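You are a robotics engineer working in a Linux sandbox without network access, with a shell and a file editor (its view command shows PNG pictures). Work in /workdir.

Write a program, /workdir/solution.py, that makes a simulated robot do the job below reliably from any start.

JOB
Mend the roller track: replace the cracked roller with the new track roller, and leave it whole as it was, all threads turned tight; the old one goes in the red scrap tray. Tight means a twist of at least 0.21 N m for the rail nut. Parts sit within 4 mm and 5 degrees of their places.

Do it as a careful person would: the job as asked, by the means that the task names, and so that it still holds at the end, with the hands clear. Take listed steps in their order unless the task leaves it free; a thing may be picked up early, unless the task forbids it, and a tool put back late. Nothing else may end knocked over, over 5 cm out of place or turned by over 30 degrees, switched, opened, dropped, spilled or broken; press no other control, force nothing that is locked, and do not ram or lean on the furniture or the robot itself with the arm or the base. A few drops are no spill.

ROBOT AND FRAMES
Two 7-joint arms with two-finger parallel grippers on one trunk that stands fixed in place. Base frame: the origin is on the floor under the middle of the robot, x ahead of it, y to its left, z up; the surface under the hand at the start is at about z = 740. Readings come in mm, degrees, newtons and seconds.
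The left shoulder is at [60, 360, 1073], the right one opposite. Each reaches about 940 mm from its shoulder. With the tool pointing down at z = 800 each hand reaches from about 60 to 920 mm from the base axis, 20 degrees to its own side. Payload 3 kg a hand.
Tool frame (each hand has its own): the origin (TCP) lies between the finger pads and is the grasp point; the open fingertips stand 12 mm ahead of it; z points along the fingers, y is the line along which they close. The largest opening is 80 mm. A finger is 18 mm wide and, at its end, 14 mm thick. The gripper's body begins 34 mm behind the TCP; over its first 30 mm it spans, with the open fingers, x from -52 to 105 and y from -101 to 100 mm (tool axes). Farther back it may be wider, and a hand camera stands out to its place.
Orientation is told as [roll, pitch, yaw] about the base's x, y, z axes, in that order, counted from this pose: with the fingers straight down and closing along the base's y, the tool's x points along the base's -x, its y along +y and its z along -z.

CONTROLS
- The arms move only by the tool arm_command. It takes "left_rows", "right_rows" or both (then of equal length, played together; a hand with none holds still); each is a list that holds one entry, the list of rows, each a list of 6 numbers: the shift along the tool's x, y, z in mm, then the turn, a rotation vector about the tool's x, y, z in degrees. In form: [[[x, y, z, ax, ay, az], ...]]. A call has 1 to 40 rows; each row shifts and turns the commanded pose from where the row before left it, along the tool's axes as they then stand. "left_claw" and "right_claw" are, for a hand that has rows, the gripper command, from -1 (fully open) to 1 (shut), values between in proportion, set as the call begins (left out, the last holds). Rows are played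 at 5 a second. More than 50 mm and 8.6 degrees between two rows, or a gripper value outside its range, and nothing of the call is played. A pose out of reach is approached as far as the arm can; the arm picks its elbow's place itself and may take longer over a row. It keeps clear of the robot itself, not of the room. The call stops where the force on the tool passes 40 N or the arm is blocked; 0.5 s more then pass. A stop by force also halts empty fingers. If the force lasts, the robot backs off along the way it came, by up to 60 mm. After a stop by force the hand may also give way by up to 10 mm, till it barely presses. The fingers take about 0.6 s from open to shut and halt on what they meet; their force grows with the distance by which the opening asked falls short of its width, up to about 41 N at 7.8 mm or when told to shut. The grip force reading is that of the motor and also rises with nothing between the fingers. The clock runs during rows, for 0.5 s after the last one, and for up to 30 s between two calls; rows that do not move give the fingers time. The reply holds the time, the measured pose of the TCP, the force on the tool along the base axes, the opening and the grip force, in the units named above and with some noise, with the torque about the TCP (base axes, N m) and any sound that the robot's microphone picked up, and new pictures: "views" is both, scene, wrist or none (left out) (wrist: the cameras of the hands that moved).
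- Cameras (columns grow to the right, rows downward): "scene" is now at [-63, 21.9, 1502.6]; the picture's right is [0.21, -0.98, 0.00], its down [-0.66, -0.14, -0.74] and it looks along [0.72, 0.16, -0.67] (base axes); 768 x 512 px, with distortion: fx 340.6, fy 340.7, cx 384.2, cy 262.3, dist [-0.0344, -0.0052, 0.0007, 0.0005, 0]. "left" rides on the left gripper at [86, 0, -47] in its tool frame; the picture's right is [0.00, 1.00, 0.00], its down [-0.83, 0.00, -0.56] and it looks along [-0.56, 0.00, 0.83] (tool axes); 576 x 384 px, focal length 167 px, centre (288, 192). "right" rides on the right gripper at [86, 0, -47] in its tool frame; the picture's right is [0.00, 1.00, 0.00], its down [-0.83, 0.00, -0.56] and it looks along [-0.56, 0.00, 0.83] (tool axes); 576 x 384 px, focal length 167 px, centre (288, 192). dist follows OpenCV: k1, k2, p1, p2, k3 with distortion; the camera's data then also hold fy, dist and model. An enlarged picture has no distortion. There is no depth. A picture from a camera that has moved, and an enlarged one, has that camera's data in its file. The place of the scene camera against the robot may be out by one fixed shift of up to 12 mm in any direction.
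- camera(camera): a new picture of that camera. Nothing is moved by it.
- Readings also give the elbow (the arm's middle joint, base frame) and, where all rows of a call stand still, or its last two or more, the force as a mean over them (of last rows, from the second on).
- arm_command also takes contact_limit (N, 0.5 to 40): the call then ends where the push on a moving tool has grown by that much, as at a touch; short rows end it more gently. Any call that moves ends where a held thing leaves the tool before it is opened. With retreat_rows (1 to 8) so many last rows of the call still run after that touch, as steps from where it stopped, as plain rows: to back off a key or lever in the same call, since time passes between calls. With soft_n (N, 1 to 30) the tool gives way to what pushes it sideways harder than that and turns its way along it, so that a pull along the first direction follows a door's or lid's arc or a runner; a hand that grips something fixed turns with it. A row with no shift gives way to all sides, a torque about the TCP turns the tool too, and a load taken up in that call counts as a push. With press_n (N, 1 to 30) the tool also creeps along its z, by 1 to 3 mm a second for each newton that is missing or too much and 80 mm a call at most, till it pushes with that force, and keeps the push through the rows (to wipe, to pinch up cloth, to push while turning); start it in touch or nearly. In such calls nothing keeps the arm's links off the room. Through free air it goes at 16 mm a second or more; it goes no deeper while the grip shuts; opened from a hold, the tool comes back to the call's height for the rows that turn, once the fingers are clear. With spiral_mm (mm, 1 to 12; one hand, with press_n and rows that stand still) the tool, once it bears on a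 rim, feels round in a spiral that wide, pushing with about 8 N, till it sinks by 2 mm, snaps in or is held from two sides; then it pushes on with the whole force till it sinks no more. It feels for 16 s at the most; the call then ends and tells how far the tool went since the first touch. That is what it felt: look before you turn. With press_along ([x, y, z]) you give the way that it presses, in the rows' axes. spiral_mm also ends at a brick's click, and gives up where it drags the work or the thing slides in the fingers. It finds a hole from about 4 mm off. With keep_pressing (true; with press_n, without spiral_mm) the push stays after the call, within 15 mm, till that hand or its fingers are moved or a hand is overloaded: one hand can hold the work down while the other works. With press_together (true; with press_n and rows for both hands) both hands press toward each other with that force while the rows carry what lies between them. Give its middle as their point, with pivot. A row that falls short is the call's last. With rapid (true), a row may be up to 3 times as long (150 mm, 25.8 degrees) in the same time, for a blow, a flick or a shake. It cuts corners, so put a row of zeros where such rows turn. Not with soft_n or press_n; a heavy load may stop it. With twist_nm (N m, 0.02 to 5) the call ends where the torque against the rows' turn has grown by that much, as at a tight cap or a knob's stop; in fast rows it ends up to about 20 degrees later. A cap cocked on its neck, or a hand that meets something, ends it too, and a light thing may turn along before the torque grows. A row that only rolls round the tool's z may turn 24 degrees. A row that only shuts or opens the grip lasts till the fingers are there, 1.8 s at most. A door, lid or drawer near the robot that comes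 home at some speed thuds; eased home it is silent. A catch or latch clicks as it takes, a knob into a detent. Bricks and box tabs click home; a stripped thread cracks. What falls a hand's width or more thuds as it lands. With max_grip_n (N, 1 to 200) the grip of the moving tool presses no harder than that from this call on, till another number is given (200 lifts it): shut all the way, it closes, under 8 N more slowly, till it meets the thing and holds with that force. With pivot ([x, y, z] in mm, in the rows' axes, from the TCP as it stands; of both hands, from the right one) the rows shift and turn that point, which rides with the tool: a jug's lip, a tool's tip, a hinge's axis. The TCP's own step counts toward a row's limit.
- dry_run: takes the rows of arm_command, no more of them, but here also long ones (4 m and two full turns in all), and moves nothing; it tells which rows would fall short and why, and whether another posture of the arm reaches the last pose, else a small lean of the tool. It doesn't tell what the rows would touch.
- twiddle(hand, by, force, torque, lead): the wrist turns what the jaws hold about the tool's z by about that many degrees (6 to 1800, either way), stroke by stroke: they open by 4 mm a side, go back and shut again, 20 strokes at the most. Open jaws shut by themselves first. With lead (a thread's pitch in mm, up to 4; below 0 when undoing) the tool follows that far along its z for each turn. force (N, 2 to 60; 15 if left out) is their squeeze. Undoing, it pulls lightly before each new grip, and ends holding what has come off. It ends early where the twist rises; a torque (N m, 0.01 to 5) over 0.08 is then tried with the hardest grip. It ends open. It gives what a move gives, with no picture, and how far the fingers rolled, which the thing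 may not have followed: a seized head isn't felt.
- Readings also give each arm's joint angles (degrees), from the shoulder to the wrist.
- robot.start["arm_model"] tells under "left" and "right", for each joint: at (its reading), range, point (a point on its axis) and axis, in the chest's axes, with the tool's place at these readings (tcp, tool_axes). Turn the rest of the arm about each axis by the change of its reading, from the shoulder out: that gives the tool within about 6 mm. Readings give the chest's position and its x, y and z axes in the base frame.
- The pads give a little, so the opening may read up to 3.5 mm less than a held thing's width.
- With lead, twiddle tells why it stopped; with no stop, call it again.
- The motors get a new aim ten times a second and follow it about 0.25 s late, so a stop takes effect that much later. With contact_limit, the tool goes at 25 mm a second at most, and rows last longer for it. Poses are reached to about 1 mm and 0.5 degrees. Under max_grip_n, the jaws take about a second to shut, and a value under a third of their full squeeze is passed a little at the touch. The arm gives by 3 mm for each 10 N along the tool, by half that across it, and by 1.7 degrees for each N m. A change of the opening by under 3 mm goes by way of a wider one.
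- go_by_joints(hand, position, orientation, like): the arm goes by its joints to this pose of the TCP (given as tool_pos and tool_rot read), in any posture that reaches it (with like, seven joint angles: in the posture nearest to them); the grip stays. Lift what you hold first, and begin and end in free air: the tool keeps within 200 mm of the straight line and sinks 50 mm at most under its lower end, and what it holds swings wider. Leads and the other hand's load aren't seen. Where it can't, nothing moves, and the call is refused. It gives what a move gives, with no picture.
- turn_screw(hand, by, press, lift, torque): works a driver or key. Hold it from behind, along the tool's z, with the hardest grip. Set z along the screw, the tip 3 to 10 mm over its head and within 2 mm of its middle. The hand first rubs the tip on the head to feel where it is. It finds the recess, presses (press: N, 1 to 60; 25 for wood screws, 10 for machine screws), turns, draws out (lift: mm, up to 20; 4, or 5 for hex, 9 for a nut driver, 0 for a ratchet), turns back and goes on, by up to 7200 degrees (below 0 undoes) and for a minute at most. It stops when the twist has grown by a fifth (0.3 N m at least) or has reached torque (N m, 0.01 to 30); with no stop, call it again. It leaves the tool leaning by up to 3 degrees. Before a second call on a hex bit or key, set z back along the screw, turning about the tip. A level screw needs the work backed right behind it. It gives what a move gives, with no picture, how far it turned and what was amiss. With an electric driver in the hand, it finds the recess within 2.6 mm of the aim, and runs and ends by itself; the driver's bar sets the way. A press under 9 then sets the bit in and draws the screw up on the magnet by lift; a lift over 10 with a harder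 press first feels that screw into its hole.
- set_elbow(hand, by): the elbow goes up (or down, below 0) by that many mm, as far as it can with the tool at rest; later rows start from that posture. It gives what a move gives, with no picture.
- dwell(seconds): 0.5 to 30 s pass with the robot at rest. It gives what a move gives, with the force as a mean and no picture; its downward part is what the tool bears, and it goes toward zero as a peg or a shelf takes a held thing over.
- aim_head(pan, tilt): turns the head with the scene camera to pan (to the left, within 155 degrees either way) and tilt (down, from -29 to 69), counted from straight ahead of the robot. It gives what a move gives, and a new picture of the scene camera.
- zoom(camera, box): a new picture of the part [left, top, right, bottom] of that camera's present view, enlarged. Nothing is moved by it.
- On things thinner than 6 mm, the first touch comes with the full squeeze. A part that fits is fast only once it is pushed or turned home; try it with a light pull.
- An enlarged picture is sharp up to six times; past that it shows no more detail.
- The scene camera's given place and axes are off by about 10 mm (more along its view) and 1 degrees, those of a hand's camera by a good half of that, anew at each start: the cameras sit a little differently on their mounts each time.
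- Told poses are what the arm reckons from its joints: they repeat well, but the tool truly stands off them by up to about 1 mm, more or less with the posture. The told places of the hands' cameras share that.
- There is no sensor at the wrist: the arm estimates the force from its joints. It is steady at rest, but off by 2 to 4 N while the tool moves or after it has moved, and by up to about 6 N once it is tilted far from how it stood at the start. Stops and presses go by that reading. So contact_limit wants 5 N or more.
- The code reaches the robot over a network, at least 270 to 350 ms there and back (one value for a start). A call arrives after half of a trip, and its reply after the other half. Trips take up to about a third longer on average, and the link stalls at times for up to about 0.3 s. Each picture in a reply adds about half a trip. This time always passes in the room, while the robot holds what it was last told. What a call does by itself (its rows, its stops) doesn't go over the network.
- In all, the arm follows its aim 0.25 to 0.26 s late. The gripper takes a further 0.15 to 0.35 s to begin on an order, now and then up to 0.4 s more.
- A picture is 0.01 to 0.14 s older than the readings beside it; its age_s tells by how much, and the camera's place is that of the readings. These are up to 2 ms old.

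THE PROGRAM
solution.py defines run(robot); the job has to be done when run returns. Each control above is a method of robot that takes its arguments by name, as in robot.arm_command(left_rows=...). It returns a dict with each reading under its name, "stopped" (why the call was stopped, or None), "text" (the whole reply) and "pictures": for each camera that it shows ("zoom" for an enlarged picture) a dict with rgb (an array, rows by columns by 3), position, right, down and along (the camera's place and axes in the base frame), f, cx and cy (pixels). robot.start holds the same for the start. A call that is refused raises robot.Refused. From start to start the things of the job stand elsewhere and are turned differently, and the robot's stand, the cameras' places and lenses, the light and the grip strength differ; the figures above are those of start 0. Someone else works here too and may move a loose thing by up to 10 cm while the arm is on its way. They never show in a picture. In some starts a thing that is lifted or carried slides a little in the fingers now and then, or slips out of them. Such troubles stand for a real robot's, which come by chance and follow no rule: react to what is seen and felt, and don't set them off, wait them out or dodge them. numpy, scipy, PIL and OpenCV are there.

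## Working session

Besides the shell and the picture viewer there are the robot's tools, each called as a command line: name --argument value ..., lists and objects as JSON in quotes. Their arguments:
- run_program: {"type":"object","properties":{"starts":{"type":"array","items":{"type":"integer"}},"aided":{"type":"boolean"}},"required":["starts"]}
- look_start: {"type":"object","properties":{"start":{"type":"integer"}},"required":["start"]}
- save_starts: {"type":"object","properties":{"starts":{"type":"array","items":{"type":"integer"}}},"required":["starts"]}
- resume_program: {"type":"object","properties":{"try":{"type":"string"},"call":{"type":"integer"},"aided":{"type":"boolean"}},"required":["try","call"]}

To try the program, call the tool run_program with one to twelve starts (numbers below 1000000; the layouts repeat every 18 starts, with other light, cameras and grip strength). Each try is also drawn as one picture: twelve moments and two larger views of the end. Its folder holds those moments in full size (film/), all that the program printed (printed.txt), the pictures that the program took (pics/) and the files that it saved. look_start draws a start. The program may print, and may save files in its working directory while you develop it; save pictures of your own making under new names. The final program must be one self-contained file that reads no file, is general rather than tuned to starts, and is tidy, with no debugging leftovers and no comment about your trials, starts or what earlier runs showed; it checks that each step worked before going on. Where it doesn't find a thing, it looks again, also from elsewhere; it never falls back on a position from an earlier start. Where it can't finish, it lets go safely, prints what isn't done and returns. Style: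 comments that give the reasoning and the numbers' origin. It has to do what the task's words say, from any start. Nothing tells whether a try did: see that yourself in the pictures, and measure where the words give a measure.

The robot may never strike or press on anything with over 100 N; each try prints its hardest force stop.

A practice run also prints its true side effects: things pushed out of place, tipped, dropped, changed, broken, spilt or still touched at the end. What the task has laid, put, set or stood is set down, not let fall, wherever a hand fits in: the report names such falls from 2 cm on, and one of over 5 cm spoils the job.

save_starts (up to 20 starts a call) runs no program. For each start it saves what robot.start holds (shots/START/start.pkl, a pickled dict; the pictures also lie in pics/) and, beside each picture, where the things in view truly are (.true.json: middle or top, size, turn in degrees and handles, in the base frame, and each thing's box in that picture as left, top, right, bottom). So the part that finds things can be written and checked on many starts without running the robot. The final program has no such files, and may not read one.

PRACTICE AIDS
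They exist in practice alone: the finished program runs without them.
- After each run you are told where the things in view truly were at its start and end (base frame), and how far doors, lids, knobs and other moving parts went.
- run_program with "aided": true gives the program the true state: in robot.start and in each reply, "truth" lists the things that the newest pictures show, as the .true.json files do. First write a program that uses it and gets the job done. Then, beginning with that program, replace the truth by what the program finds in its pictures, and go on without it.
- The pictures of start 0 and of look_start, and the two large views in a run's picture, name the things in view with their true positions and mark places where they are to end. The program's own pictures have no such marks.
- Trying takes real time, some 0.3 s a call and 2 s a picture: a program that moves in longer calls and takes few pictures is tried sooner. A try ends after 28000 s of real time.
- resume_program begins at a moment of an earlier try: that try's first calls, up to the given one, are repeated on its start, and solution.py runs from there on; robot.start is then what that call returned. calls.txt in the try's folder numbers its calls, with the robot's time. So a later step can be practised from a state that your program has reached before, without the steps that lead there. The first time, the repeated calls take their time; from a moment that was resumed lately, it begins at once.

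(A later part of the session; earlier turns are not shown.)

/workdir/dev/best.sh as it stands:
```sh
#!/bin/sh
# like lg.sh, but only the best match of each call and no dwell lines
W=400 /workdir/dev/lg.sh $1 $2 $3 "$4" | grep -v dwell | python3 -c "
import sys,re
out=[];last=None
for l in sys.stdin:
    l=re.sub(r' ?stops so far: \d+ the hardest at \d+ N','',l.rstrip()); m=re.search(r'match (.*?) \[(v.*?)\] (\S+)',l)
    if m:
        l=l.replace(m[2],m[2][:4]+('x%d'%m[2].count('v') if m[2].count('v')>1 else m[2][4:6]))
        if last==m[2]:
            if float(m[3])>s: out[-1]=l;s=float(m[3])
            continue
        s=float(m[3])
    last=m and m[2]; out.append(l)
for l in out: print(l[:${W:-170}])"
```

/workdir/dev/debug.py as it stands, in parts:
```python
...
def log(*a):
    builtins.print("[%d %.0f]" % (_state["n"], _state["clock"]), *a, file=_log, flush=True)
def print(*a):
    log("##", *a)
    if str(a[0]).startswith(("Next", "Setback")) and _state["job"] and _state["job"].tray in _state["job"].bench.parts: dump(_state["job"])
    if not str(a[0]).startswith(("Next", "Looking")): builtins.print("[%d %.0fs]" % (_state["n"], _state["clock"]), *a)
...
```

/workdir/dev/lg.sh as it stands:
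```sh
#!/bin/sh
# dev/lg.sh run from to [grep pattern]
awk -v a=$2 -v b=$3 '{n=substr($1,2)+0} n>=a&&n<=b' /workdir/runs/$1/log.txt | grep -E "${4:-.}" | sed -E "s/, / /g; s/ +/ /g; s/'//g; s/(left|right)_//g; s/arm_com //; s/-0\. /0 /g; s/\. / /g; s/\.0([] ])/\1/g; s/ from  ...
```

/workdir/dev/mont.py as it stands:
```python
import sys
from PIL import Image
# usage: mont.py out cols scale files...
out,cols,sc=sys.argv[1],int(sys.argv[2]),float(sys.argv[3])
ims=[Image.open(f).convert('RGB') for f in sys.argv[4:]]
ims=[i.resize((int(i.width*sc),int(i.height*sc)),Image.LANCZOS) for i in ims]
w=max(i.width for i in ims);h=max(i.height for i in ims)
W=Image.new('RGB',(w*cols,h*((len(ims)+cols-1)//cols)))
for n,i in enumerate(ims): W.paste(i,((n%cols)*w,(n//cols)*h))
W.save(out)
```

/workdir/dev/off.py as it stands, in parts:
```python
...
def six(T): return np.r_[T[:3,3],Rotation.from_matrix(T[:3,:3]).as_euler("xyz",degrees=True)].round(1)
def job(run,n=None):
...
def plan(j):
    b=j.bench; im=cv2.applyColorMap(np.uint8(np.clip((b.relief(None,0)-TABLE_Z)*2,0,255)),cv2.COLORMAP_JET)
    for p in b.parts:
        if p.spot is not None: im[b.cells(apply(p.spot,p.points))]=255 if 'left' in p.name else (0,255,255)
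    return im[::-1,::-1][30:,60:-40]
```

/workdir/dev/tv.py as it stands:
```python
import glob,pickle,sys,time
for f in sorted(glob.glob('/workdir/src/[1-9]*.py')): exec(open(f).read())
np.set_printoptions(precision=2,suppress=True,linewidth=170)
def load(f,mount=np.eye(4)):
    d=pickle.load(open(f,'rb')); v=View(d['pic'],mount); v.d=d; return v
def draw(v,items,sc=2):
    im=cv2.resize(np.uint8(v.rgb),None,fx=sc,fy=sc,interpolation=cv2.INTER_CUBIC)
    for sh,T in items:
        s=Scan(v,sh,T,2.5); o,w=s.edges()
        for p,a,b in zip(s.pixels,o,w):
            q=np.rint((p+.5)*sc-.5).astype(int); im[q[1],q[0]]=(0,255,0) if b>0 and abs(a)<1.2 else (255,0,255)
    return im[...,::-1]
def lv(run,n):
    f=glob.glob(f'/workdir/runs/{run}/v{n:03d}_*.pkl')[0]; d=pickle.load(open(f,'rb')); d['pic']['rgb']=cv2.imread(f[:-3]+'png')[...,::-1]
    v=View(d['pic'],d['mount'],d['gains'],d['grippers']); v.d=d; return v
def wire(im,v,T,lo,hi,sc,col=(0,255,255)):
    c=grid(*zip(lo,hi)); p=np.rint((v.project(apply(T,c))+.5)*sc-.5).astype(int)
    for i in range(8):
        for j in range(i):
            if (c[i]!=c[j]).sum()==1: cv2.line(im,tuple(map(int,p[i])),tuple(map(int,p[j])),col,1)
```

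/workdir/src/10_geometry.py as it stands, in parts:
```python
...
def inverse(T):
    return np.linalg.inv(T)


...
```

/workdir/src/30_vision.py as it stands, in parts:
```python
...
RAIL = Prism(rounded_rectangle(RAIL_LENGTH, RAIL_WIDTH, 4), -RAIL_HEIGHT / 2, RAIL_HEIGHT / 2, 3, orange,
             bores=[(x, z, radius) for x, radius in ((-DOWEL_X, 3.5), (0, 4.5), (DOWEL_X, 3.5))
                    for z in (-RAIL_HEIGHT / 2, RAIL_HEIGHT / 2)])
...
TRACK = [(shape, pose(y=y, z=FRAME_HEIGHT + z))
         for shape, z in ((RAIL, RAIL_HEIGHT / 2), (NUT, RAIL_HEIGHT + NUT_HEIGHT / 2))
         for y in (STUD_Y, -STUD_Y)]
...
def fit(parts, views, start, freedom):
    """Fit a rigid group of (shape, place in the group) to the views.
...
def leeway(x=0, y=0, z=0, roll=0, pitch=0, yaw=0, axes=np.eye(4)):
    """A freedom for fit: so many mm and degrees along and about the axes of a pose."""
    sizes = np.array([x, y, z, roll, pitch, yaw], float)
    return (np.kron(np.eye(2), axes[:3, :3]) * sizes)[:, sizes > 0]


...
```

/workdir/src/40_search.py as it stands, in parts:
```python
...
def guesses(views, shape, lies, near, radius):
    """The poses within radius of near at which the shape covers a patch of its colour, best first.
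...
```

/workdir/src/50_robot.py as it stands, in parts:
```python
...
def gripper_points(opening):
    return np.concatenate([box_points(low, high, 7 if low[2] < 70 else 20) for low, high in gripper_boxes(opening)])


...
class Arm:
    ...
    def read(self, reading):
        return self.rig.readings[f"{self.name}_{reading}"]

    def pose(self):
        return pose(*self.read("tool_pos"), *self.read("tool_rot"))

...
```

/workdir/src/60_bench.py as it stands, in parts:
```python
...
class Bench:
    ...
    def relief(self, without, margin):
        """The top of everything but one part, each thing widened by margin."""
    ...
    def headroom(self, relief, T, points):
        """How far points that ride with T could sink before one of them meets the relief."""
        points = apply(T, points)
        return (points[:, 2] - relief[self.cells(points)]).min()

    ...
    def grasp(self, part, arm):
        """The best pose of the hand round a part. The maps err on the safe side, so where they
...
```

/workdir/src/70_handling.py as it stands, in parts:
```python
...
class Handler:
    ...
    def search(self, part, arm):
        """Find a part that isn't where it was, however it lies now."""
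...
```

```bash
cd /workdir && cat > dev/t1.py <<'E'
exec(open('dev/off.py').read())
for n in (6,12,18,24,26):
    v=lv('031_start53',n); near=np.array([648,160.])
    rp=[p for s,p in TRACK if s is RAIL]
    rails=list(islice(guesses([v], RAIL, [pose(z=810)], near, 215), 4))
    print(n,[six(r)[[0,1,5]] for r in rails])
    for r in rails[:3]:
        for p in rp:
            st=r@inverse(p)
            if abs(st[:2,3]-near).max()<100:
                T,s=fit(TRACK,[v],st,leeway(12,12,12,.7,.7,2)); print('   ',six(st),six(T),round(s,2))
    T,s=fit(TRACK,[v],pose(648,160,740),leeway(12,12,12,.7,.7,2)); print('  direct',six(T),round(s,2))
print([ (t['name'],t.get('centre')) for t in v.d['truth']])
E
python3 dev/t1.py
```

```text
6 [array([673. , 275. ,   0.6]), array([685. ,  29. ,  -2.9]), array([487. , 281. ,   0.6]), array([607. , 257. , -16.8])]
    [674.2 160.  740.    0.    0.    0.6] [660.7 150.7 747.5   0.1   0.   -0.3] 0.3
    [690.8 143.9 740.    0.    0.   -2.9] [688.4 150.6 747.1   0.6   0.1  -0.3] 0.28
  direct [639.3 150.7 747.4  -0.2   0.1  -0.3] 0.86
12 [array([673. , 275. ,   0.6]), array([679. ,  29. ,  -2.9]), array([493. , 269. ,   4.1]), array([607. , 257. , -16.8])]
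    [674.2 160.  740.    0.    0.    0.6] [664.  150.6 747.2   0.3   0.   -0.3] 0.31
    [684.8 143.9 740.    0.    0.   -2.9] [664.4 150.6 747.1   0.5   0.   -0.3] 0.3
  direct [639.2 150.6 747.2  -0.2   0.1  -0.4] 0.85
18 [array([673. , 275. ,   0.6]), array([673. ,  29. ,  -2.9]), array([493. , 275. ,   0.6]), array([607. , 257. , -16.8])]
    [674.2 160.  740.    0.    0.    0.6] [664.  150.4 747.3   0.3   0.   -0.3] 0.31
    [678.8 143.9 740.    0.    0.   -2.9] [663.9 150.4 747.3   0.3   0.   -0.3] 0.32
  direct [639.3 150.4 747.3  -0.2   0.1  -0.3] 0.86
24 [array([673. , 275. ,   0.6]), array([673. ,  29. ,  -2.9]), array([493. , 269. ,   4.1]), array([607. , 257. , -16.8])]
    [674.2 160.  740.    0.    0.    0.6] [663.3 150.5 747.1   0.2   0.1  -0.3] 0.3
    [678.8 143.9 740.    0.    0.   -2.9] [662.8 150.5 747.2   0.1   0.   -0.3] 0.3
  direct [638.8 150.5 747.1  -0.2   0.1  -0.4] 0.86
26 [array([631. ,  23. ,  -2.9]), array([601. , 269. ,  -2.9]), array([661. ,  41. ,  -9.9]), array([499.,  11.,  18.])]
    [636.8 137.9 740.    0.    0.   -2.9] [638.8 149.8 747.5   0.3   0.1  -0.3] 0.85
    [595.2 154.1 740.    0.    0.   -2.9] [592.3 149.8 747.1  -0.5   0.1  -0.3] 0.28
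    [680.7 154.3 740.    0.    0.   -9.9] [675.7 149.5 747.3  -0.1   0.1  -0.3] 0.25
  direct [638.9 149.8 747.5   0.3   0.1  -0.3] 0.85
[('track roller', [528.0, 150.0, 785.0]), ('track roller', [630.0, 477.0, 771.0]), ('track roller', [678.0, 150.0, 785.0]), ('track roller', [753.0, 150.0, 785.0]), ('guide rail', [640.0, 265.0, 810.0]), ('guide rail', [640.0, 35.0, 810.0]), ('rail nut', [640.0, 265.0, 839.0]), ('rail nut', [640.0, 35.0, 839.0]), ('cracked roller', [603.0, 150.0, 785.0]), ('red scrap tray', None), ('roller rest', [630.0, 477.0, 749.0]), ('red scrap tray', [640.0, -220.0, 760.0])]
```

```bash
cd /workdir && cat > dev/drops.py <<'E'
import glob,re,sys
for d in sorted(sum([glob.glob('runs/'+a) for a in sys.argv[1:]],[])):
    try: L=open(d+'/log.txt').read().split('\n')
    except: continue
    tr=[l for l in L if 'part left nut' in l]
    if not tr: continue
    n=[float(x) for x in re.search(r'nut \[(.*?)\]',tr[-1])[1].split()]; X,Y=n[0],n[1]-115
    for i,l in enumerate(L):
        m=re.search('the (.*) has left the fingers',l)
        if m:
            inj=any('## drop' in k for k in L[i-7:i])
            p=eval(re.search(r'\} (\[.*?\])',L[i-1])[1])
            t=next((k for k in L[i:] if 'TRUE' in k and float(re.search(r'\] ([\d.]+) \[',k)[1])>.6),None)
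            q=re.search(r'TRUE (\[.*?\]) (.*)',t) if t else None
            c=eval(q[1]) if q else None
            print(d[5:],l.split()[0],'INJ' if inj else 'nat',m[1],'hand',[round(p[0]-X),round(p[1]-Y),round(p[2]-740)],'->',c and [round(c[0]-X),round(c[1]-Y),round(c[2]-740)],q and q[2])
E
python3 dev/drops.py '024*' '025*' '031*'
```

```text
024_start21 [203 nat left rail hand [-150, 390, 161] -> [-121, 469, 11] yaw 103.0 tilt 90
024_start23 [249 nat left nut hand [30, 320, 143] -> [29, 319, 9] yaw -45.0 tilt 0
024_start28 [87 nat right nut hand [-146, -272, 80] -> [-102, -225, 9] yaw 133.0 tilt 0
024_start29 [149 nat cracked roller hand [-262, -81, 78] -> [-260, -79, 25] yaw -90.0 tilt 6
024_start35 [91 nat right nut hand [-157, -273, 74] -> [-84, -213, 9] yaw -130.0 tilt 180
024_start35 [129 nat left rail hand [-133, 197, 70] -> [-76, 165, 20] yaw -89.0 tilt 0
024_start35 [278 nat left nut hand [-142, 313, 132] -> [-141, 313, 9] yaw -25.0 tilt 0
025_start35 [104 nat left rail hand [-154, 209, 58] -> [-98, 177, 20] yaw -89.0 tilt 0
025_start35 [234 nat right rail hand [-42, -229, 80] -> [-45, -258, 11] yaw 89.0 tilt 90
025_start35 [270 nat right rail hand [-233, -161, 241] -> [-158, -215, 11] yaw 65.0 tilt 90
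025_start37 [236 nat left nut hand [-88, 150, 144] -> [-91, 162, 9] yaw 152.0 tilt 180
025_start40 [118 nat right rail hand [2, -115, 133] -> [0, -116, 70] yaw -90.0 tilt 0
025_start41 [89 nat right nut hand [-143, -243, 78] -> [-104, -207, 9] yaw -2.0 tilt 0
025_start44 [239 nat left nut hand [-99, 149, 142] -> [-162, 166, 9] yaw 7.0 tilt 0
031_start48 [123 INJ right rail hand [-39, -159, 134] -> [-38, -251, 20] yaw 76.0 tilt 180
031_start48 [207 INJ new roller hand [-35, -2, 123] -> [-30, 0, 50] yaw -86.0 tilt 2
031_start49 [124 INJ right rail hand [-177, -237, 80] -> [-168, -230, 20] yaw -92.0 tilt 0
031_start49 [145 INJ right rail hand [-169, -231, 79] -> [-169, -230, 20] yaw -92.0 tilt 0
031_start49 [185 INJ cracked roller hand [-268, -3, 73] -> [-268, -2, 25] yaw -90.0 tilt 2
031_start49 [226 INJ cracked roller hand [-269, -4, 112] -> [-269, -3, 25] yaw -90.0 tilt 1
031_start50 [56 INJ left nut hand [0, 114, 169] -> [2, 79, 58] yaw 30.0 tilt 70
031_start51 [155 nat cracked roller hand [-209, -178, 87] -> [-229, -124, 25] yaw -60.0 tilt 48
031_start51 [176 INJ cracked roller hand [-233, -126, 99] -> [-230, -124, 25] yaw -60.0 tilt 48
031_start51 [201 INJ cracked roller hand [-110, -252, 115] -> [-130, -230, 65] yaw -59.0 tilt 60
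031_start51 [244 INJ new roller hand [-250, 102, 167] -> [-250, 101, 25] yaw 102.0 tilt 0
031_start51 [265 INJ new roller hand [-250, 102, 106] -> [-250, 102, 25] yaw 102.0 tilt 0
031_start52 [135 INJ cracked roller hand [-38, 0, 98] -> [-38, 1, 45] yaw -90.0 tilt 0
031_start53 [152 INJ cracked roller hand [-37, 0, 131] -> [-56, 0, 54] yaw -91.0 tilt 30
031_start54 [57 INJ left nut hand [1, 115, 169] -> [0, 115, 106] yaw 29.0 tilt 0
031_start54 [168 INJ cracked roller hand [-233, -1, 94] -> [-207, 0, 25] yaw -90.0 tilt 2
031_start54 [258 INJ left rail hand [1, 204, 183] -> [3, 227, 22] yaw -117.0 tilt 11
031_start54 [301 INJ right rail hand [-10, -127, 184] -> [-23, -142, 24] yaw -90.0 tilt 0
031_start55 [106 INJ left rail hand [-1, 115, 167] -> [0, 115, 70] yaw -90.0 tilt 0
031_start55 [142 INJ right rail hand [0, -115, 154] -> [1, -115, 70] yaw -90.0 tilt 0
031_start55 [182 INJ cracked roller hand [-266, -12, 72] -> [-268, -12, 25] yaw -90.0 tilt 5
031_start56 [107 INJ left rail hand [1, 113, 162] -> [1, 115, 70] yaw -90.0 tilt 0
031_start56 [225 INJ left rail hand [-66, 139, 183] -> [-82, 161, 20] yaw -95.0 tilt 0
031_start56 [265 INJ right rail hand [-55, -235, 123] -> [-54, -235, 20] yaw -90.0 tilt 0
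031_start56 [413 INJ right nut hand [-209, -332, 140] -> [-207, -334, 9] yaw -10.0 tilt 0
031_start57 [58 INJ left nut hand [-48, 193, 93] -> [-46, 190, 9] yaw -46.0 tilt 0
031_start57 [84 INJ left nut hand [-48, 193, 64] -> [-48, 192, 9] yaw -45.0 tilt 0
031_start57 [158 INJ left rail hand [-102, 191, 152] -> [-89, 180, 11] yaw 73.0 tilt 90
031_start57 [198 INJ right rail hand [0, -114, 143] -> [0, -116, 70] yaw -90.0 tilt 0
031_start58 [91 INJ right nut hand [-195, -287, 66] -> [-178, -272, 9] yaw 43.0 tilt 0
031_start58 [163 INJ cracked roller hand [-180, -4, 136] -> None None
031_start59 [91 INJ right nut hand [-188, -280, 72] -> [-160, -254, 9] yaw 64.0 tilt 0
031_start59 [224 INJ left rail hand [-196, 311, 142] -> [-194, 312, 20] yaw -179.0 tilt 0
031_start59 [245 INJ left rail hand [-195, 312, 139] -> [-210, 312, 11] yaw 1.0 tilt 90
031_start59 [327 INJ right rail hand [-178, -237, 168] -> [-180, -242, 20] yaw -93.0 tilt 0
```

```bash
cd /workdir && cat > dev/t1.py <<'E'
exec(open('dev/off.py').read())
j=job('031_start55',257)
cv2.imwrite('dev/m0.png',cv2.resize(plan(j),None,fx=1.6,fy=1.6,interpolation=cv2.INTER_NEAREST))
print(six(j.bench.track),six(j.new.pose)); g=j.bench.grasp(j.new,j.rig.left); print(six(g))
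for m in (0,4,8,12): print(m,j.bench.headroom(j.bench.relief(j.new,m),g,gripper_points(62)))
E
python3 dev/t1.py; grep 'part new' runs/031_start55/log.txt; python3 dev/mont.py dev/v.png 2 1 runs/031_start55/v003_scene.png dev/m0.png runs/031_start55/v252_left.png runs/031_start55/v250_left.png
```

```text
[790.1 150.1 740.    0.    0.    0. ] [864.2 394.4 765.    0.    0.  -80.6]
[864.  394.3 767.    7.    0.  -80.6]
0 9.46854868694993
4 9.46854868694993
8 -206.9595348569926
12 -207.80841786967665
[28 60] part new roller [858.6 455.7 765.    0.    0.   66.6] None
```

View /workdir/dev/v.png

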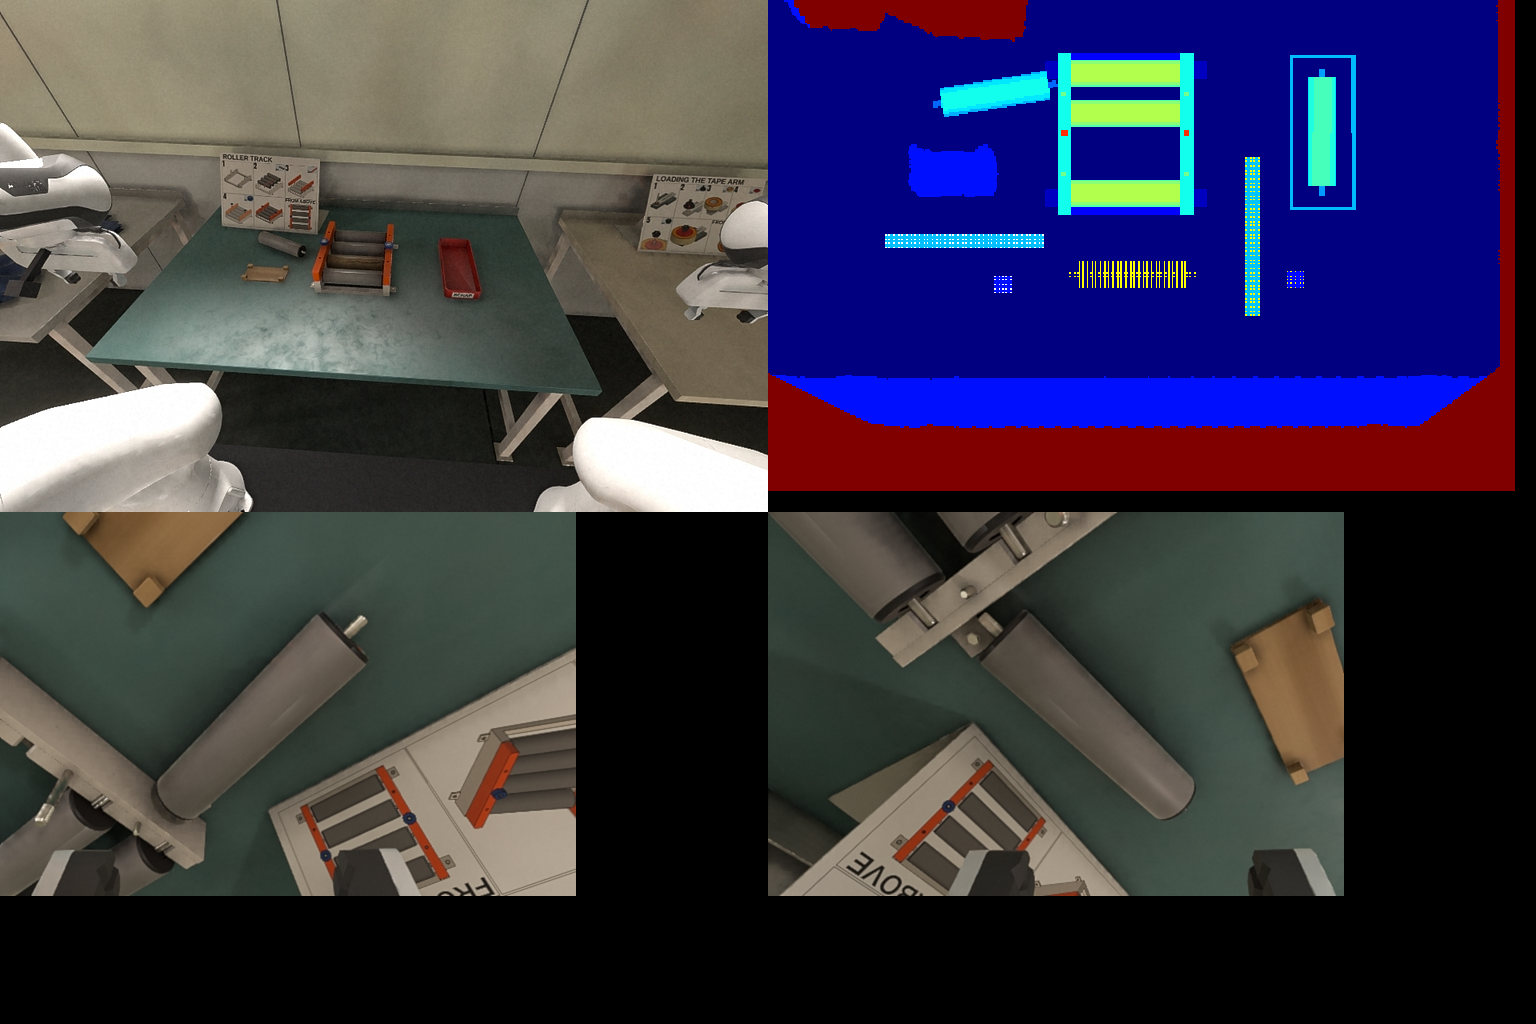

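```bash
cd /workdir && cat runs/031_start55/printed.txt | head -30; ls runs/031_start55/film runs/031_start55/pics | head -24; cat > dev/t1.py <<'E'
import pickle,glob
last=None
for f in sorted(glob.glob('runs/031_start55/v*.pkl')):
    t=[(x['name'],x['centre'],x['yaw']) for x in pickle.load(open(f,'rb'))['truth'] or [] if 'centre' in x and (x['name']=='track roller' and x['centre'][1]>300)]
    if t and t!=last: print(f[-16:],t); last=t
print({(x['name'],str(x.get('centre')),str(x.get('size'))) for f in sorted(glob.glob('runs/031_start55/v00*.pkl')) for x in pickle.load(open(f,'rb'))['truth']})
E
python3 dev/t1.py; grep -h 'part new' runs/02[45]*/log.txt runs/031*/log.txt | awk '{print $7,$8}' | sort | uniq -c
```

```text
[106 331s] Setback: the left rail has left the fingers.
[142 444s] Setback: the right rail has left the fingers.
[182 564s] Setback: the cracked roller has left the fingers.
[257 767s] Setback: the left arm falls short of its goal.
[260 771s] Setback: the left arm falls short of its goal.
[263 775s] Setback: the left arm falls short of its goal.
[266 779s] Setback: the left arm falls short of its goal.
[269 784s] Setback: the left arm falls short of its goal.
[272 788s] Setback: the left arm falls short of its goal.
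[275 792s] Setback: the left arm falls short of its goal.
[278 796s] Setback: the left arm falls short of its goal.
[278 796s] Giving up, as there were too many setbacks.
[278 796s] Not done: fit the new roller, fit the left rail, fit the right rail, screw the left nut tight, screw the right nut tight.
runs/031_start55/film:
00_0s.png
01_32s.png
02_65s.png
03_96s.png
04_132s.png
05_168s.png
06_228s.png
07_293s.png
08_396s.png
09_516s.png
10_680s.png
11_809s.png

runs/031_start55/pics:
000_left.json
000_left.png
000_right.json
000_right.png
000_scene.json
000_scene.png
004_zoom.json
004_zoom.png
005_zoom.json
5/v003_scene.pkl [('track roller', [860.0, 457.0, 765.0], 67.0)]
55/v241_left.pkl [('track roller', [864.0, 394.0, 765.0], 99.0)]
{('track roller', '[678.0, 150.0, 785.0]', '[233.0, 50.0, 50.0]'), ('rail nut', '[790.0, 265.0, 839.0]', '[30.0, 30.0, 18.0]'), ('guide rail', '[790.0, 35.0, 810.0]', '[22.0, 296.0, 40.0]'), ('cracked roller', '[753.0, 150.0, 785.0]', '[233.0, 50.0, 50.0]'), ('track roller', '[828.0, 150.0, 785.0]', '[233.0, 50.0, 50.0]'), ('roller rest', '[710.0, 470.0, 749.0]', '[150.0, 70.0, 18.0]'), ('guide rail', '[790.0, 265.0, 810.0]', '[22.0, 296.0, 40.0]'), ('red scrap tray', '[790.0, -220.0, 760.0]', '[120.0, 290.0, 40.0]'), ('track roller', '[860.0, 457.0, 765.0]', '[233.0, 50.0, 50.0]'), ('track roller', '[903.0, 150.0, 785.0]', '[233.0, 50.0, 50.0]'), ('red scrap tray', 'None', '[112.0, 282.0]'), ('rail nut', '[790.0, 35.0, 839.0]', '[30.0, 30.0, 18.0]')}
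      1 252.2 765.
      1 252.3 765.
      1 299. 765.
      1 299.8 765.
      1 300.5 765.
      1 323.5 765.
      1 324.2 765.
      1 330.6 765.
      1 331.5 765.
      1 331.8 765.
      1 386.8 770.9
      1 387. 765.
      1 407.7 765.
      1 408.7 765.
      1 412. 770.7
      1 413.3 769.9
      1 455.5 765.
      1 455.7 765.
      1 469.8 765.
      2 470.4 765.
      1 476.9 770.6
      2 477.2 770.4
      1 488.5 770.2
      1 488.7 770.2
      1 492.4 771.8
      1 492.9 770.8
      1 504.7 765.
      1 522.3 770.5
      1 554.6 768.7
      1 569.6 770.3
      1 605.7 770.8
      1 606.4 770.5
```

```bash
cd /workdir && cat > dev/moved.py <<'E'
import glob,re,sys,numpy as np
for d in sorted(sum([glob.glob('runs/'+a) for a in sys.argv[1:]],[])):
    try: L=open(d+'/log.txt').read().split('\n')
    except: continue
    for i,l in enumerate(L):
        if re.search('Next: (fit|lay|screw)',l):
            t=next((k for k in L[i:] if 'TRUE' in k),None)
            if not t: continue
            a=np.array([float(x) for x in re.search(r'from \[(.*?)\]',t)[1].split()]); q=re.search(r'TRUE (\[.*?\]) (.*)',t); c=np.array(eval(q[1]))
            look=any('Looking' in k for k in L[i:L.index(t)+40][:60])
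            if np.linalg.norm(c-a[:3])>8 or look: print(d[5:],l[:50],a.round()[[0,1,2,5]],'->',c,q[2])
E
python3 dev/moved.py '024*' '025*' '031*'; cat dev/lay.py | head -20; python3 dev/lay.py 2>/dev/null | head -40
```

```text
024_start21 [171 474] ## Next: fit the new roller. [462. 470. 765. -86.] -> [463. 472. 765.] yaw 94.0 tilt 0
024_start21 [193 519] ## Next: fit the left rail. [607. 650. 760.  -0.] -> [607. 650. 760.] yaw -90.0 tilt 0
024_start22 [166 469] ## Next: fit the new roller. [718. 299. 765.   1.] -> [719. 300. 765.] yaw 1.0 tilt 0
024_start22 [188 516] ## Next: fit the left rail. [489. 407. 761. -90.] -> [487. 505. 760.] yaw 180.0 tilt 0
024_start23 [169 486] ## Next: fit the new roller. [731. 332. 765.  -5.] -> [733. 332. 765.] yaw -5.0 tilt 0
024_start23 [191 534] ## Next: fit the left rail. [515. 511. 760. -86.] -> [513. 519. 760.] yaw -178.0 tilt 0
024_start23 [224 623] ## Next: fit the right rail. [570. -88. 761.   0.] -> [570. -88. 760.] yaw -90.0 tilt 0
024_start23 [243 668] ## Next: screw the left nut tight. [769. 470. 749.   0.] -> [769. 470. 749.] yaw -43.0 tilt 0
024_start29 [142 399] ## Next: lay the cracked roller in the t [426. 119. 765. -90.] -> [426. 120. 765.] yaw -90.0 tilt 0
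024_start29 [183 504] ## Next: fit the new roller. [407. 408. 765.  66.] -> [409. 410. 765.] yaw 67.0 tilt 0
024_start29 [205 549] ## Next: fit the left rail. [544. 668. 760.   0.] -> [594. 696. 760.] yaw -89.0 tilt 0
024_start35 [253 693] ## Next: fit the right rail. [597. -79. 760.   0.] -> [597. -79. 760.] yaw -90.0 tilt 0
024_start35 [272 734] ## Next: screw the left nut tight. [498. 462. 750.  60.] -> [499. 463. 749.] yaw -3.0 tilt 0
025_start35 [209 566] ## Next: fit the left rail. [453. 380. 760.   0.] -> [452. 380. 760.] yaw -90.0 tilt 0
025_start35 [228 609] ## Next: fit the right rail. [597. -79. 760.  -0.] -> [597. -79. 760.] yaw -90.0 tilt 0
025_start37 [208 590] ## Next: fit the right rail. [597. -88. 760.   0.] -> [598. -88. 760.] yaw -90.0 tilt 0
025_start37 [227 636] ## Next: screw the left nut tight. [507. 380. 750.   0.] -> [509. 380. 749.] yaw -22.0 tilt 0
025_start39 [147 424] ## Next: lay the cracked roller in the t [426. 146. 765. -90.] -> [412.  87. 765.] yaw -100.0 tilt 71
025_start41 [166 486] ## Next: lay the cracked roller in the t [471. 147. 765. -90.] -> [459. 207. 765.] yaw -83.0 tilt 52
025_start44 [211 584] ## Next: fit the right rail. [634. -34. 761.   0.] -> [634. -34. 760.] yaw -90.0 tilt 0
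025_start44 [230 628] ## Next: screw the left nut tight. [525. 389. 749. -90.] -> [526. 388. 749.] yaw -42.0 tilt 0
031_start48 [168 480] ## Next: lay the cracked roller in the t [471. 200. 765. -90.] -> [471. 200. 765.] yaw -90.0 tilt 0
031_start48 [193 545] ## Next: fit the new roller. [775. 522. 770. -68.] -> [775. 522. 771.] yaw -68.0 tilt 0
031_start49 [216 625] ## Next: lay the cracked roller in the t [372.  46. 765. -90.] -> [371.  47. 765.] yaw -90.0 tilt 0
031_start51 [144 423] ## Next: lay the cracked roller in the t [453.  47. 765. -60.] -> [453.  46. 765.] yaw -60.0 tilt 0
031_start51 [235 657] ## Next: fit the new roller. [490. 252. 765. -79.] -> [490. 252. 765.] yaw 102.0 tilt 0
031_start54 [223 635] ## Next: fit the new roller. [571. 488. 770.  77.] -> [571. 489. 771.] yaw -103.0 tilt 0
031_start54 [245 679] ## Next: fit the left rail. [741. 524. 760. -60.] -> [741. 524. 760.] yaw -150.0 tilt 0
031_start54 [289 806] ## Next: fit the right rail. [633. -34. 760.   0.] -> [633. -34. 760.] yaw -90.0 tilt 0
031_start55 [213 636] ## Next: lay the cracked roller in the t [525. 138. 766. -90.] -> [528. 137. 765.] yaw -90.0 tilt 0
031_start55 [237 703] ## Next: fit the new roller. [861. 398. 765. -79.] -> [864. 394. 765.] yaw 99.0 tilt 180
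031_start56 [191 570] ## Next: fit the new roller. [642. 492. 772. -53.] -> [643. 493. 771.] yaw -54.0 tilt 0
031_start56 [213 617] ## Next: fit the left rail. [462. 398. 760.  -0.] -> [463. 398. 760.] yaw -90.0 tilt 0
031_start56 [256 747] ## Next: fit the right rail. [633. -34. 760.   0.] -> [635. -34. 760.] yaw -90.0 tilt 0
031_start56 [404 1075] ## Next: screw the right nut tight. [ 480. -133.  749.    0.] -> [ 482. -133.  749.] yaw -9.0 tilt 0
031_start57 [243 722] ## Next: lay the cracked roller in the t [426. 155. 764. -90.] -> [426. 154. 765.] yaw -90.0 tilt 0
031_start57 [267 786] ## Next: fit the new roller. [512. 538. 765.  48.] -> [511. 536. 765.] yaw 46.0 tilt 105
031_start57 [360 1041] ## Next: fit the right rail. [606. -79. 761.   0.] -> [606. -80. 760.] yaw -90.0 tilt 0
031_start57 [379 1086] ## Next: screw the left nut tight. [642. 344. 749. -90.] -> [648. 386. 749.] yaw -71.0 tilt 3
031_start59 [193 560] ## Next: fit the new roller. [730. 331. 765.  -5.] -> [733. 332. 765.] yaw -5.0 tilt 0
031_start59 [215 607] ## Next: fit the left rail. [543. 461. 760. -90.] -> [543. 461. 760.] yaw -180.0 tilt 0
031_start59 [318 915] ## Next: fit the right rail. [562. -88. 761.   0.] -> [562. -88. 760.] yaw -90.0 tilt 0
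import json,pickle,numpy as np
for s in range(18):
    d=pickle.load(open(f'shots/{s}/start.pkl','rb'))
    T={}
    for c in ['scene','left','right']:
        for t in json.load(open(f'shots/{s}/pics/000_{c}.true.json'))['things']:
            T[(t['name'],tuple(t.get('centre',t.get('top'))))]=t
    print('---',s,d['left_tool_pos'],d['right_tool_pos'],d['head pan, tilt'],d['chest position'])
    for k,t in sorted(T.items()):
        print('   ',k,t['size'],t['yaw'],t.get('handles',''))
d=pickle.load(open(f'shots/0/start.pkl','rb'))
for k,v in d.items():
    if k!='pictures': print(k,':',v)
print({k:{a:(b if a!='rgb' else b.shape) for a,b in v.items()} for k,v in d['pictures'].items()})
--- 0 [482.9, 329.9, 1092.2] [568.7, -159.2, 1097.5] [12.2, 42.4] [0.0, -0.3, 1072.9]
    ('cracked roller', (702.0, 200.0, 785.0)) [233.0, 50.0, 50.0] -90.0 
    ('guide rail', (740.0, 85.0, 810.0)) [22.0, 296.0, 40.0] -90.0 
    ('guide rail', (740.0, 315.0, 810.0)) [22.0, 296.0, 40.0] -90.0 
    ('rail nut', (740.0, 85.0, 839.0)) [30.0, 30.0, 18.0] -90.0 
    ('rail nut', (740.0, 315.0, 839.0)) [30.0, 30.0, 18.0] -90.0 
    ('red scrap tray', (740.0, -170.0, 745.0)) [112.0, 282.0] -90.0 
    ('red scrap tray', (740.0, -170.0, 760.0)) [120.0, 290.0, 40.0] -90.0 
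    ('roller rest', (571.0, 489.0, 749.0)) [150.0, 70.0, 18.0] -103.0 
    ('track roller', (571.0, 489.0, 771.0)) [233.0, 50.0, 50.0] -103.0 
    ('track roller', (627.0, 200.0, 785.0)) [233.0, 50.0, 50.0] -90.0 
    ('track roller', (777.0, 200.0, 785.0)) [233.0, 50.0, 50.0] -90.0 
    ('track roller', (852.0, 200.0, 785.0)) [233.0, 50.0, 50.0] -90.0 
--- 1 [472.7, 322.4, 1046.4] [547.2, -185.4, 1099.2] [2.6, 30.3] [-0.1, -0.2, 1073.1]
    ('cracked roller', (753.0, 150.0, 785.0)) [233.0, 50.0, 50.0] -90.0 
    ('guide rail', (790.0, 35.0, 810.0)) [22.0, 296.0, 40.0] -90.0 
    ('guide rail', (790.0, 265.0, 810.0)) [22.0, 296.0, 40.0] -90.0 
    ('rail nut', (790.0, 35.0, 839.0)) [30.0, 30.0, 18.0] -90.0 
    ('rail nut', (790.0, 265.0, 839.0)) [30.0, 30.0, 18.0] -90.0 
    ('red scrap tray', (790.0, -220.0, 745.0)) [112.0, 282.0] -90.0 
    ('red scrap tray', (790.0, -220.0, 760.0)) [120.0, 290.0, 40.0] -90.0 
    ('roller rest', (710.0, 470.0, 749.0)) [150.0, 70.0, 18.0] -90.0 
    ('track roller', (678.0, 150.0, 785.0)) [233.0, 50.0, 50.0] -90.0 
    ('track roller', (828.0, 150.0, 785.0)) [233.0, 50.0, 50.0] -90.0 
    ('track roller', (860.0, 457.0, 765.0)) [233.0, 50.0, 50.0] 67.0 
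    ('track roller', (903.0, 150.0, 785.0)) [233.0, 50.0, 50.0] -90.0 
--- 2 [468.7, 408.0, 1092.0] [574.7, -131.4, 1031.3] [10.2, 45.2] [0.1, -0.2, 1072.9]
    ('cracked roller', (652.0, 200.0, 785.0)) [233.0, 50.0, 50.0] -90.0 
    ('guide rail', (690.0, 85.0, 810.0)) [22.0, 296.0, 40.0] -90.0 
    ('guide rail', (690.0, 315.0, 810.0)) [22.0, 296.0, 40.0] -90.0 
    ('rail nut', (690.0, 85.0, 839.0)) [30.0, 30.0, 18.0] -90.0 
    ('rail nut', (690.0, 315.0, 839.0)) [30.0, 30.0, 18.0] -90.0 
    ('red scrap tray', (690.0, -170.0, 745.0)) [112.0, 282.0] -90.0 
    ('red scrap tray', (690.0, -170.0, 760.0)) [120.0, 290.0, 40.0] -90.0 
    ('roller rest', (643.0, 493.0, 749.0)) [150.0, 70.0, 18.0] -54.0 
    ('track roller', (577.0, 200.0, 785.0)) [233.0, 50.0, 50.0] -90.0 
    ('track roller', (643.0, 493.0, 771.0)) [233.0, 50.0, 50.0] -54.0 
    ('track roller', (727.0, 200.0, 785.0)) [233.0, 50.0, 50.0] -90.0 
    ('track roller', (802.0, 200.0, 785.0)) [233.0, 50.0, 50.0] -90.0 
--- 3 [587.1, 341.7, 1082.3] [529.8, -165.4, 1046.6] [13.2, 45.3] [0.0, -0.1, 1073.1]
```

```bash
cd /workdir && cat > dev/t1.py <<'E'
import pickle,numpy as np
d=pickle.load(open('shots/0/start.pkl','rb'))['arm_model']['left']
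print(d)
E
python3 dev/t1.py; W=330 dev/lg.sh 031_start55 255 255; echo; dev/best.sh 031_start59 278 290; echo; dev/best.sh 031_start57 379 410
```

```text
{'at': [-1.34, -22.53, 4.96, 138.9, 2.17, 63.64, 2.22], 'range': [[-164.0, 164.0], [-99.0, 99.0], [-164.0, 164.0], [6.0, 174.0], [-164.0, 164.0], [-33.0, 179.0], [-209.0, 119.0]], 'point': [[60.0, 360.0, 0.0], [60.0, 360.0, 0.0], [-61.0, 357.2, 291.9], [15.0, 351.8, 323.4], [395.2, 333.5, 226.3], [395.2, 333.5, 226.3], [483.0, 329.9, 119.2]], 'axis': [[0.0, 0.0, -1.0], [-0.0233, 0.9997, 0.0], [0.383, 0.0089, -0.9237], [0.0566, 0.9978, 0.0331], [-0.8948, 0.036, 0.4451], [0.0398, 0.9992, -0.0008], [0.0013, 0.0008, 1.0]], 'slides': [False, False, False, False, False, False, False], 'tcp': [482.8, 329.8, 19.2], 'tool_axes': [[-1.0, 0.0011, 0.0013], [0.0011, 1.0, -0.0008], [-0.0013, -0.0008, -1.0]]}
[255 764] l {rows: 15 claw: -0.55} [855.4 396.8 994.9] [0.1 0.1 -87.5] [0.4 0.2 -1.4] 61.2 0.1 tz -0.09 j [-1 87 -90] left hand out of reach approached as far as the arm can: row 13 (row 13: the arm is stretched; short by 10 mm and 7 degrees) 

[278 805] l {rows: 1 claw: -0.3} [395.5 2.3 1001.7] [-45 -0.2 0] [0.7 0.4 2.4] 51.9 0.1 tz -0.17 j [80 36 -23]
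[279 808] l {rows: 10} [394.9 108.2 1108.3] [-45 -0.2 0.1] [0.3 0.5 0.2] 51.9 0.1 tz -0.1 j [60 59 -11]
[280 817] l {rows: 40} [328.2 590.1 1081.4] [-0.1 0.2 0] [-0.8 -0.7 1.1] 51.9 0.1 tz 0 j [-10 66 -32]
[281 818] l {rows: 2} [328.4 589.9 1080.4] [0 0.2 0] [-1.5 -0.8 1.7] 51.9 0 tz -0.07 j [-10 66 -32]
[283 819] held left rail [38.6 -8.8 -0.1]
[284 828] r {rows: 34} [427.5 353.7 790.1] [-0.3 0 -120.6] [-0.5 0.8 1.2] 21.8 36.5 tz -0.01 j [30 75 -182] right hand out of reach approached as far as the arm can: row 
[285 828] r {rows: 1} [427.2 354.5 790.6] [-0.3 0.1 -120.6] [-1.3 0 0.9] 21.8 36.3 tz -0.06 j [30 74 -182] right hand out of reach approached as far as the arm can: row 1
[286 830] r {rows: 1} [427 354.6 791.5] [0.1 0.2 -120.6] [-1.4 1.3 0.6] 21.8 35.8 tz 0.01 j [26 75 -181] right hand out of reach approached as far as the arm can: row 1 (
[286 830] ## Setback: the right arm falls short of its goal.
[287 832] r {rows: 5 cl: 14.0} [427.3 354.4 809.1] [0.1 0.2 -120.6] [0.3 0.3 -0.2] 21.8 35.7 tz -0.15 j [27 71 -183]
[289 834] match guide rail [v289_r] 0.94 [ 407.4 321 799.4 0.1 0.3 -120.6] TRUE [407 321 799] yaw -31 tilt 0
[289 834] held left rail [39 -9.4 0 ]
[290 840] r {rows: 25} [371.2 70.6 792.7] [0.1 0.4 90.1] [0.4 1 0.2] 21.8 35.8 tz 0.05 j [58 41 -74]

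[379 1086] match guide rail [v379_l] 1.00 [691.1 35.1 810.6 0 0.1 -0.1] TRUE [691 35 810] yaw -90 tilt 0
[379 1086] ## Next: screw the left nut tight.
[380 1092] l {rows: 25 claw: -0.05} [641.9 344.9 816.6] [0 0 -74.7] [0 -0.2 1.4] 42 0 tz 0.11 j [-7 31 -69]
[381 1092] match rail nut [v381_l] 0.00 [644.2 363.8 748.3 0 -0.1 -94.1] TRUE [648 386 749] yaw -71 tilt 3
[381 1092] ## Looking for the left nut.
[382 1098] l {rows: 18} [686.4 367.5 996.5] [-0.3 0.3 -149.2] [-0.3 -0.3 -0.3] 42 0.1 tz 0.14 j [-6 56 -146]
[384 1103] l {rows: 18} [608.1 380.6 971.1] [0.2 0 -42.8] [0.3 -0.3 0.8] 42 0.1 tz 0.06 j [-1 47 -44]
[386 1107] l {rows: 17} [615.8 300.8 971] [0.1 -0.2 54.1] [0.4 0.4 -0.4] 42 0 tz 0.31 j [-1 48 61]
[387 1107] match rail nut [v383x3] 0.86 [648 387.4 756.9 165.8 -7.4 -85.4] TRUE [648 386 749] yaw -71 tilt 3
[388 1124] l {rows: 7} [625.4 342.6 970.7] [0.1 -0.2 58.4] [2.3 -1.2 -0.7] 42 0 tz 0.21 j [0 48 60]
[390 1129] l {rows: 17} [611.1 421.1 970.5] [-0.1 -0.2 -38.7] [-0.6 -1.3 -0.4] 42 0.2 tz -0.09 j [-1 48 -45]
[392 1134] l {rows: 18} [690.3 413.9 996.3] [0 0 -145.2] [-0.5 -0.2 -0.3] 42 0 tz 0.17 j [-6 57 -146]
[393 1134] match rail nut [v389x3] 0.84 [ 648.1 387.1 748.5 -1.4 1.2 -132.1] TRUE [648 386 749] yaw -71 tilt 3
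[394 1159] l {rows: 28 claw: -0.05} [648.3 387.3 880.2] [-0.1 0 -15.1] [-0.3 0.2 -0.4] 42 0.1 tz 0.08 j [0 39 -18]
[395 1159] match rail nut [v395_l] 0.93 [ 647.5 386.7 749.6 0 0 -133 ] TRUE [648 386 749] yaw -71 tilt 3
[396 1162] l {rows: 7} [647.8 386.9 804.4] [-0.1 0 -15.1] [0.6 -1.1 -0.3] 42 0.1 tz 0.28 j [0 30 -17]
[397 1165] l {rows: 12 cl: 9.0} [647.9 387.1 770.1] [0 0.1 -15.1] [-1.7 -1.1 2] 42 0 tz 0.17 j [-1 27 -17]  STOP11 the force on the tool changed by as much as was asked; 
[397 1165] ## Setback: the fingers met something on their way to the left nut.
[398 1169] l {rows: 18 claw: -0.05} [646.7 386.5 995.7] [0 -0.1 -90.1] [-0.7 0 -0.5] 42 0.1 tz 0.22 j [-3 53 -91]
[399 1169] match rail nut [v399_l] 0.93 [ 648.1 388.3 752.2 0 0 -131.5] TRUE [648 386 749] yaw -71 tilt 3
[400 1176] l {rows: 27} [647.7 387.8 807.7] [-0.1 -0.1 14.9] [-3.1 -0.2 0.1] 42 0 tz 0.05 j [-1 31 13]
[401 1179] l {rows: 12 cl: 9.0} [648 388.4 770.1] [0 0 14.9] [-1.1 -0.6 3.2] 42 0.1 tz 0.08 j [-1 27 13]  STOP12 the force on the tool changed by as much as was asked; th
[401 1179] ## Setback: the fingers met something on their way to the left nut.
[402 1182] l {rows: 10 claw: -0.05} [647.7 387.7 879.9] [0 -0.1 -14.8] [-1.4 0 0.4] 42 0.2 tz 0.05 j [-4 39 -15]
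[403 1182] match rail nut [v403_l] 0.94 [ 647.2 386.9 750 0 0 -132.8] TRUE [648 386 749] yaw -71 tilt 3
[404 1187] l {rows: 16} [646.9 386.3 803.6] [0.2 0 -89.9] [-1 -0.1 0.3] 42 0 tz 0.11 j [-16 31 -82]
[405 1190] l {rows: 12 cl: 9.0} [647.3 386.5 759.3] [0.2 0 -89.9] [-0.1 -2.2 1.3] 42 0 tz 0.05 j [-18 27 -80]
[406 1192] l {rows: 4 max_grip_n: 200 claw: 1.0} [647.1 386.6 759.2] [0.2 0 -89.9] [-0.5 -2.6 1.9] 28.6 36.9 tz 0.03 j [-18 27 -80]
[407 1201] l {rows: 40 cl: 14.0} [646.7 386.5 918.9] [0.2 0 -89.9] [0.5 0 -2.2] 28.6 36.5 tz 0.09 j [-9 44 -86]
[408 1206] l {rows: 23 cl: 14.0} [646.4 386.7 1011.3] [0.2 0 -89.9] [-1 0.4 -2] 28.6 36.6 tz 0.01 j [-5 55 -89]
[409 1208] l {rows: 1 cl: 14.0} [647.3 387 1009.9] [0.2 0 -89.9] [-0.7 0.8 -0.4] 28.6 36.4 tz 0.03 j [-5 55 -89]
```

```bash
cd /workdir && cat > dev/t1.py <<'E'
exec(open('dev/off.py').read())
j=job('031_start57',397)
cv2.imwrite('dev/m0.png',cv2.resize(plan(j),None,fx=1.6,fy=1.6,interpolation=cv2.INTER_NEAREST))
E
python3 dev/t1.py; python3 dev/mont.py dev/v.png 2 0.9 runs/031_start57/v003_scene.png dev/m0.png runs/031_start57/v385_left.png runs/031_start57/v395_left.png; W=400 dev/lg.sh 031_start59 284 284; grep -h '^\[284' runs/031_start59/log.txt | cut -c1-60; sed -n 285,287p runs/031_start59/calls.txt | cut -c1-300
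```

```text
[284 828] r {rows: 34} [427.5 353.7 790.1] [-0.3 0 -120.6] [-0.5 0.8 1.2] 21.8 36.5 tz -0.01 j [30 75 -182] right hand out of reach approached as far as the arm can: row 32 (row 32: the arm is stretched; short by 5 mm and 1 degrees) 
[284 828] r arm_com {'right_rows': 34} [427.5, 353.7, 790.1]
285 828.5 s arm_command
286 830.5 s arm_command
287 832.5 s arm_command
```

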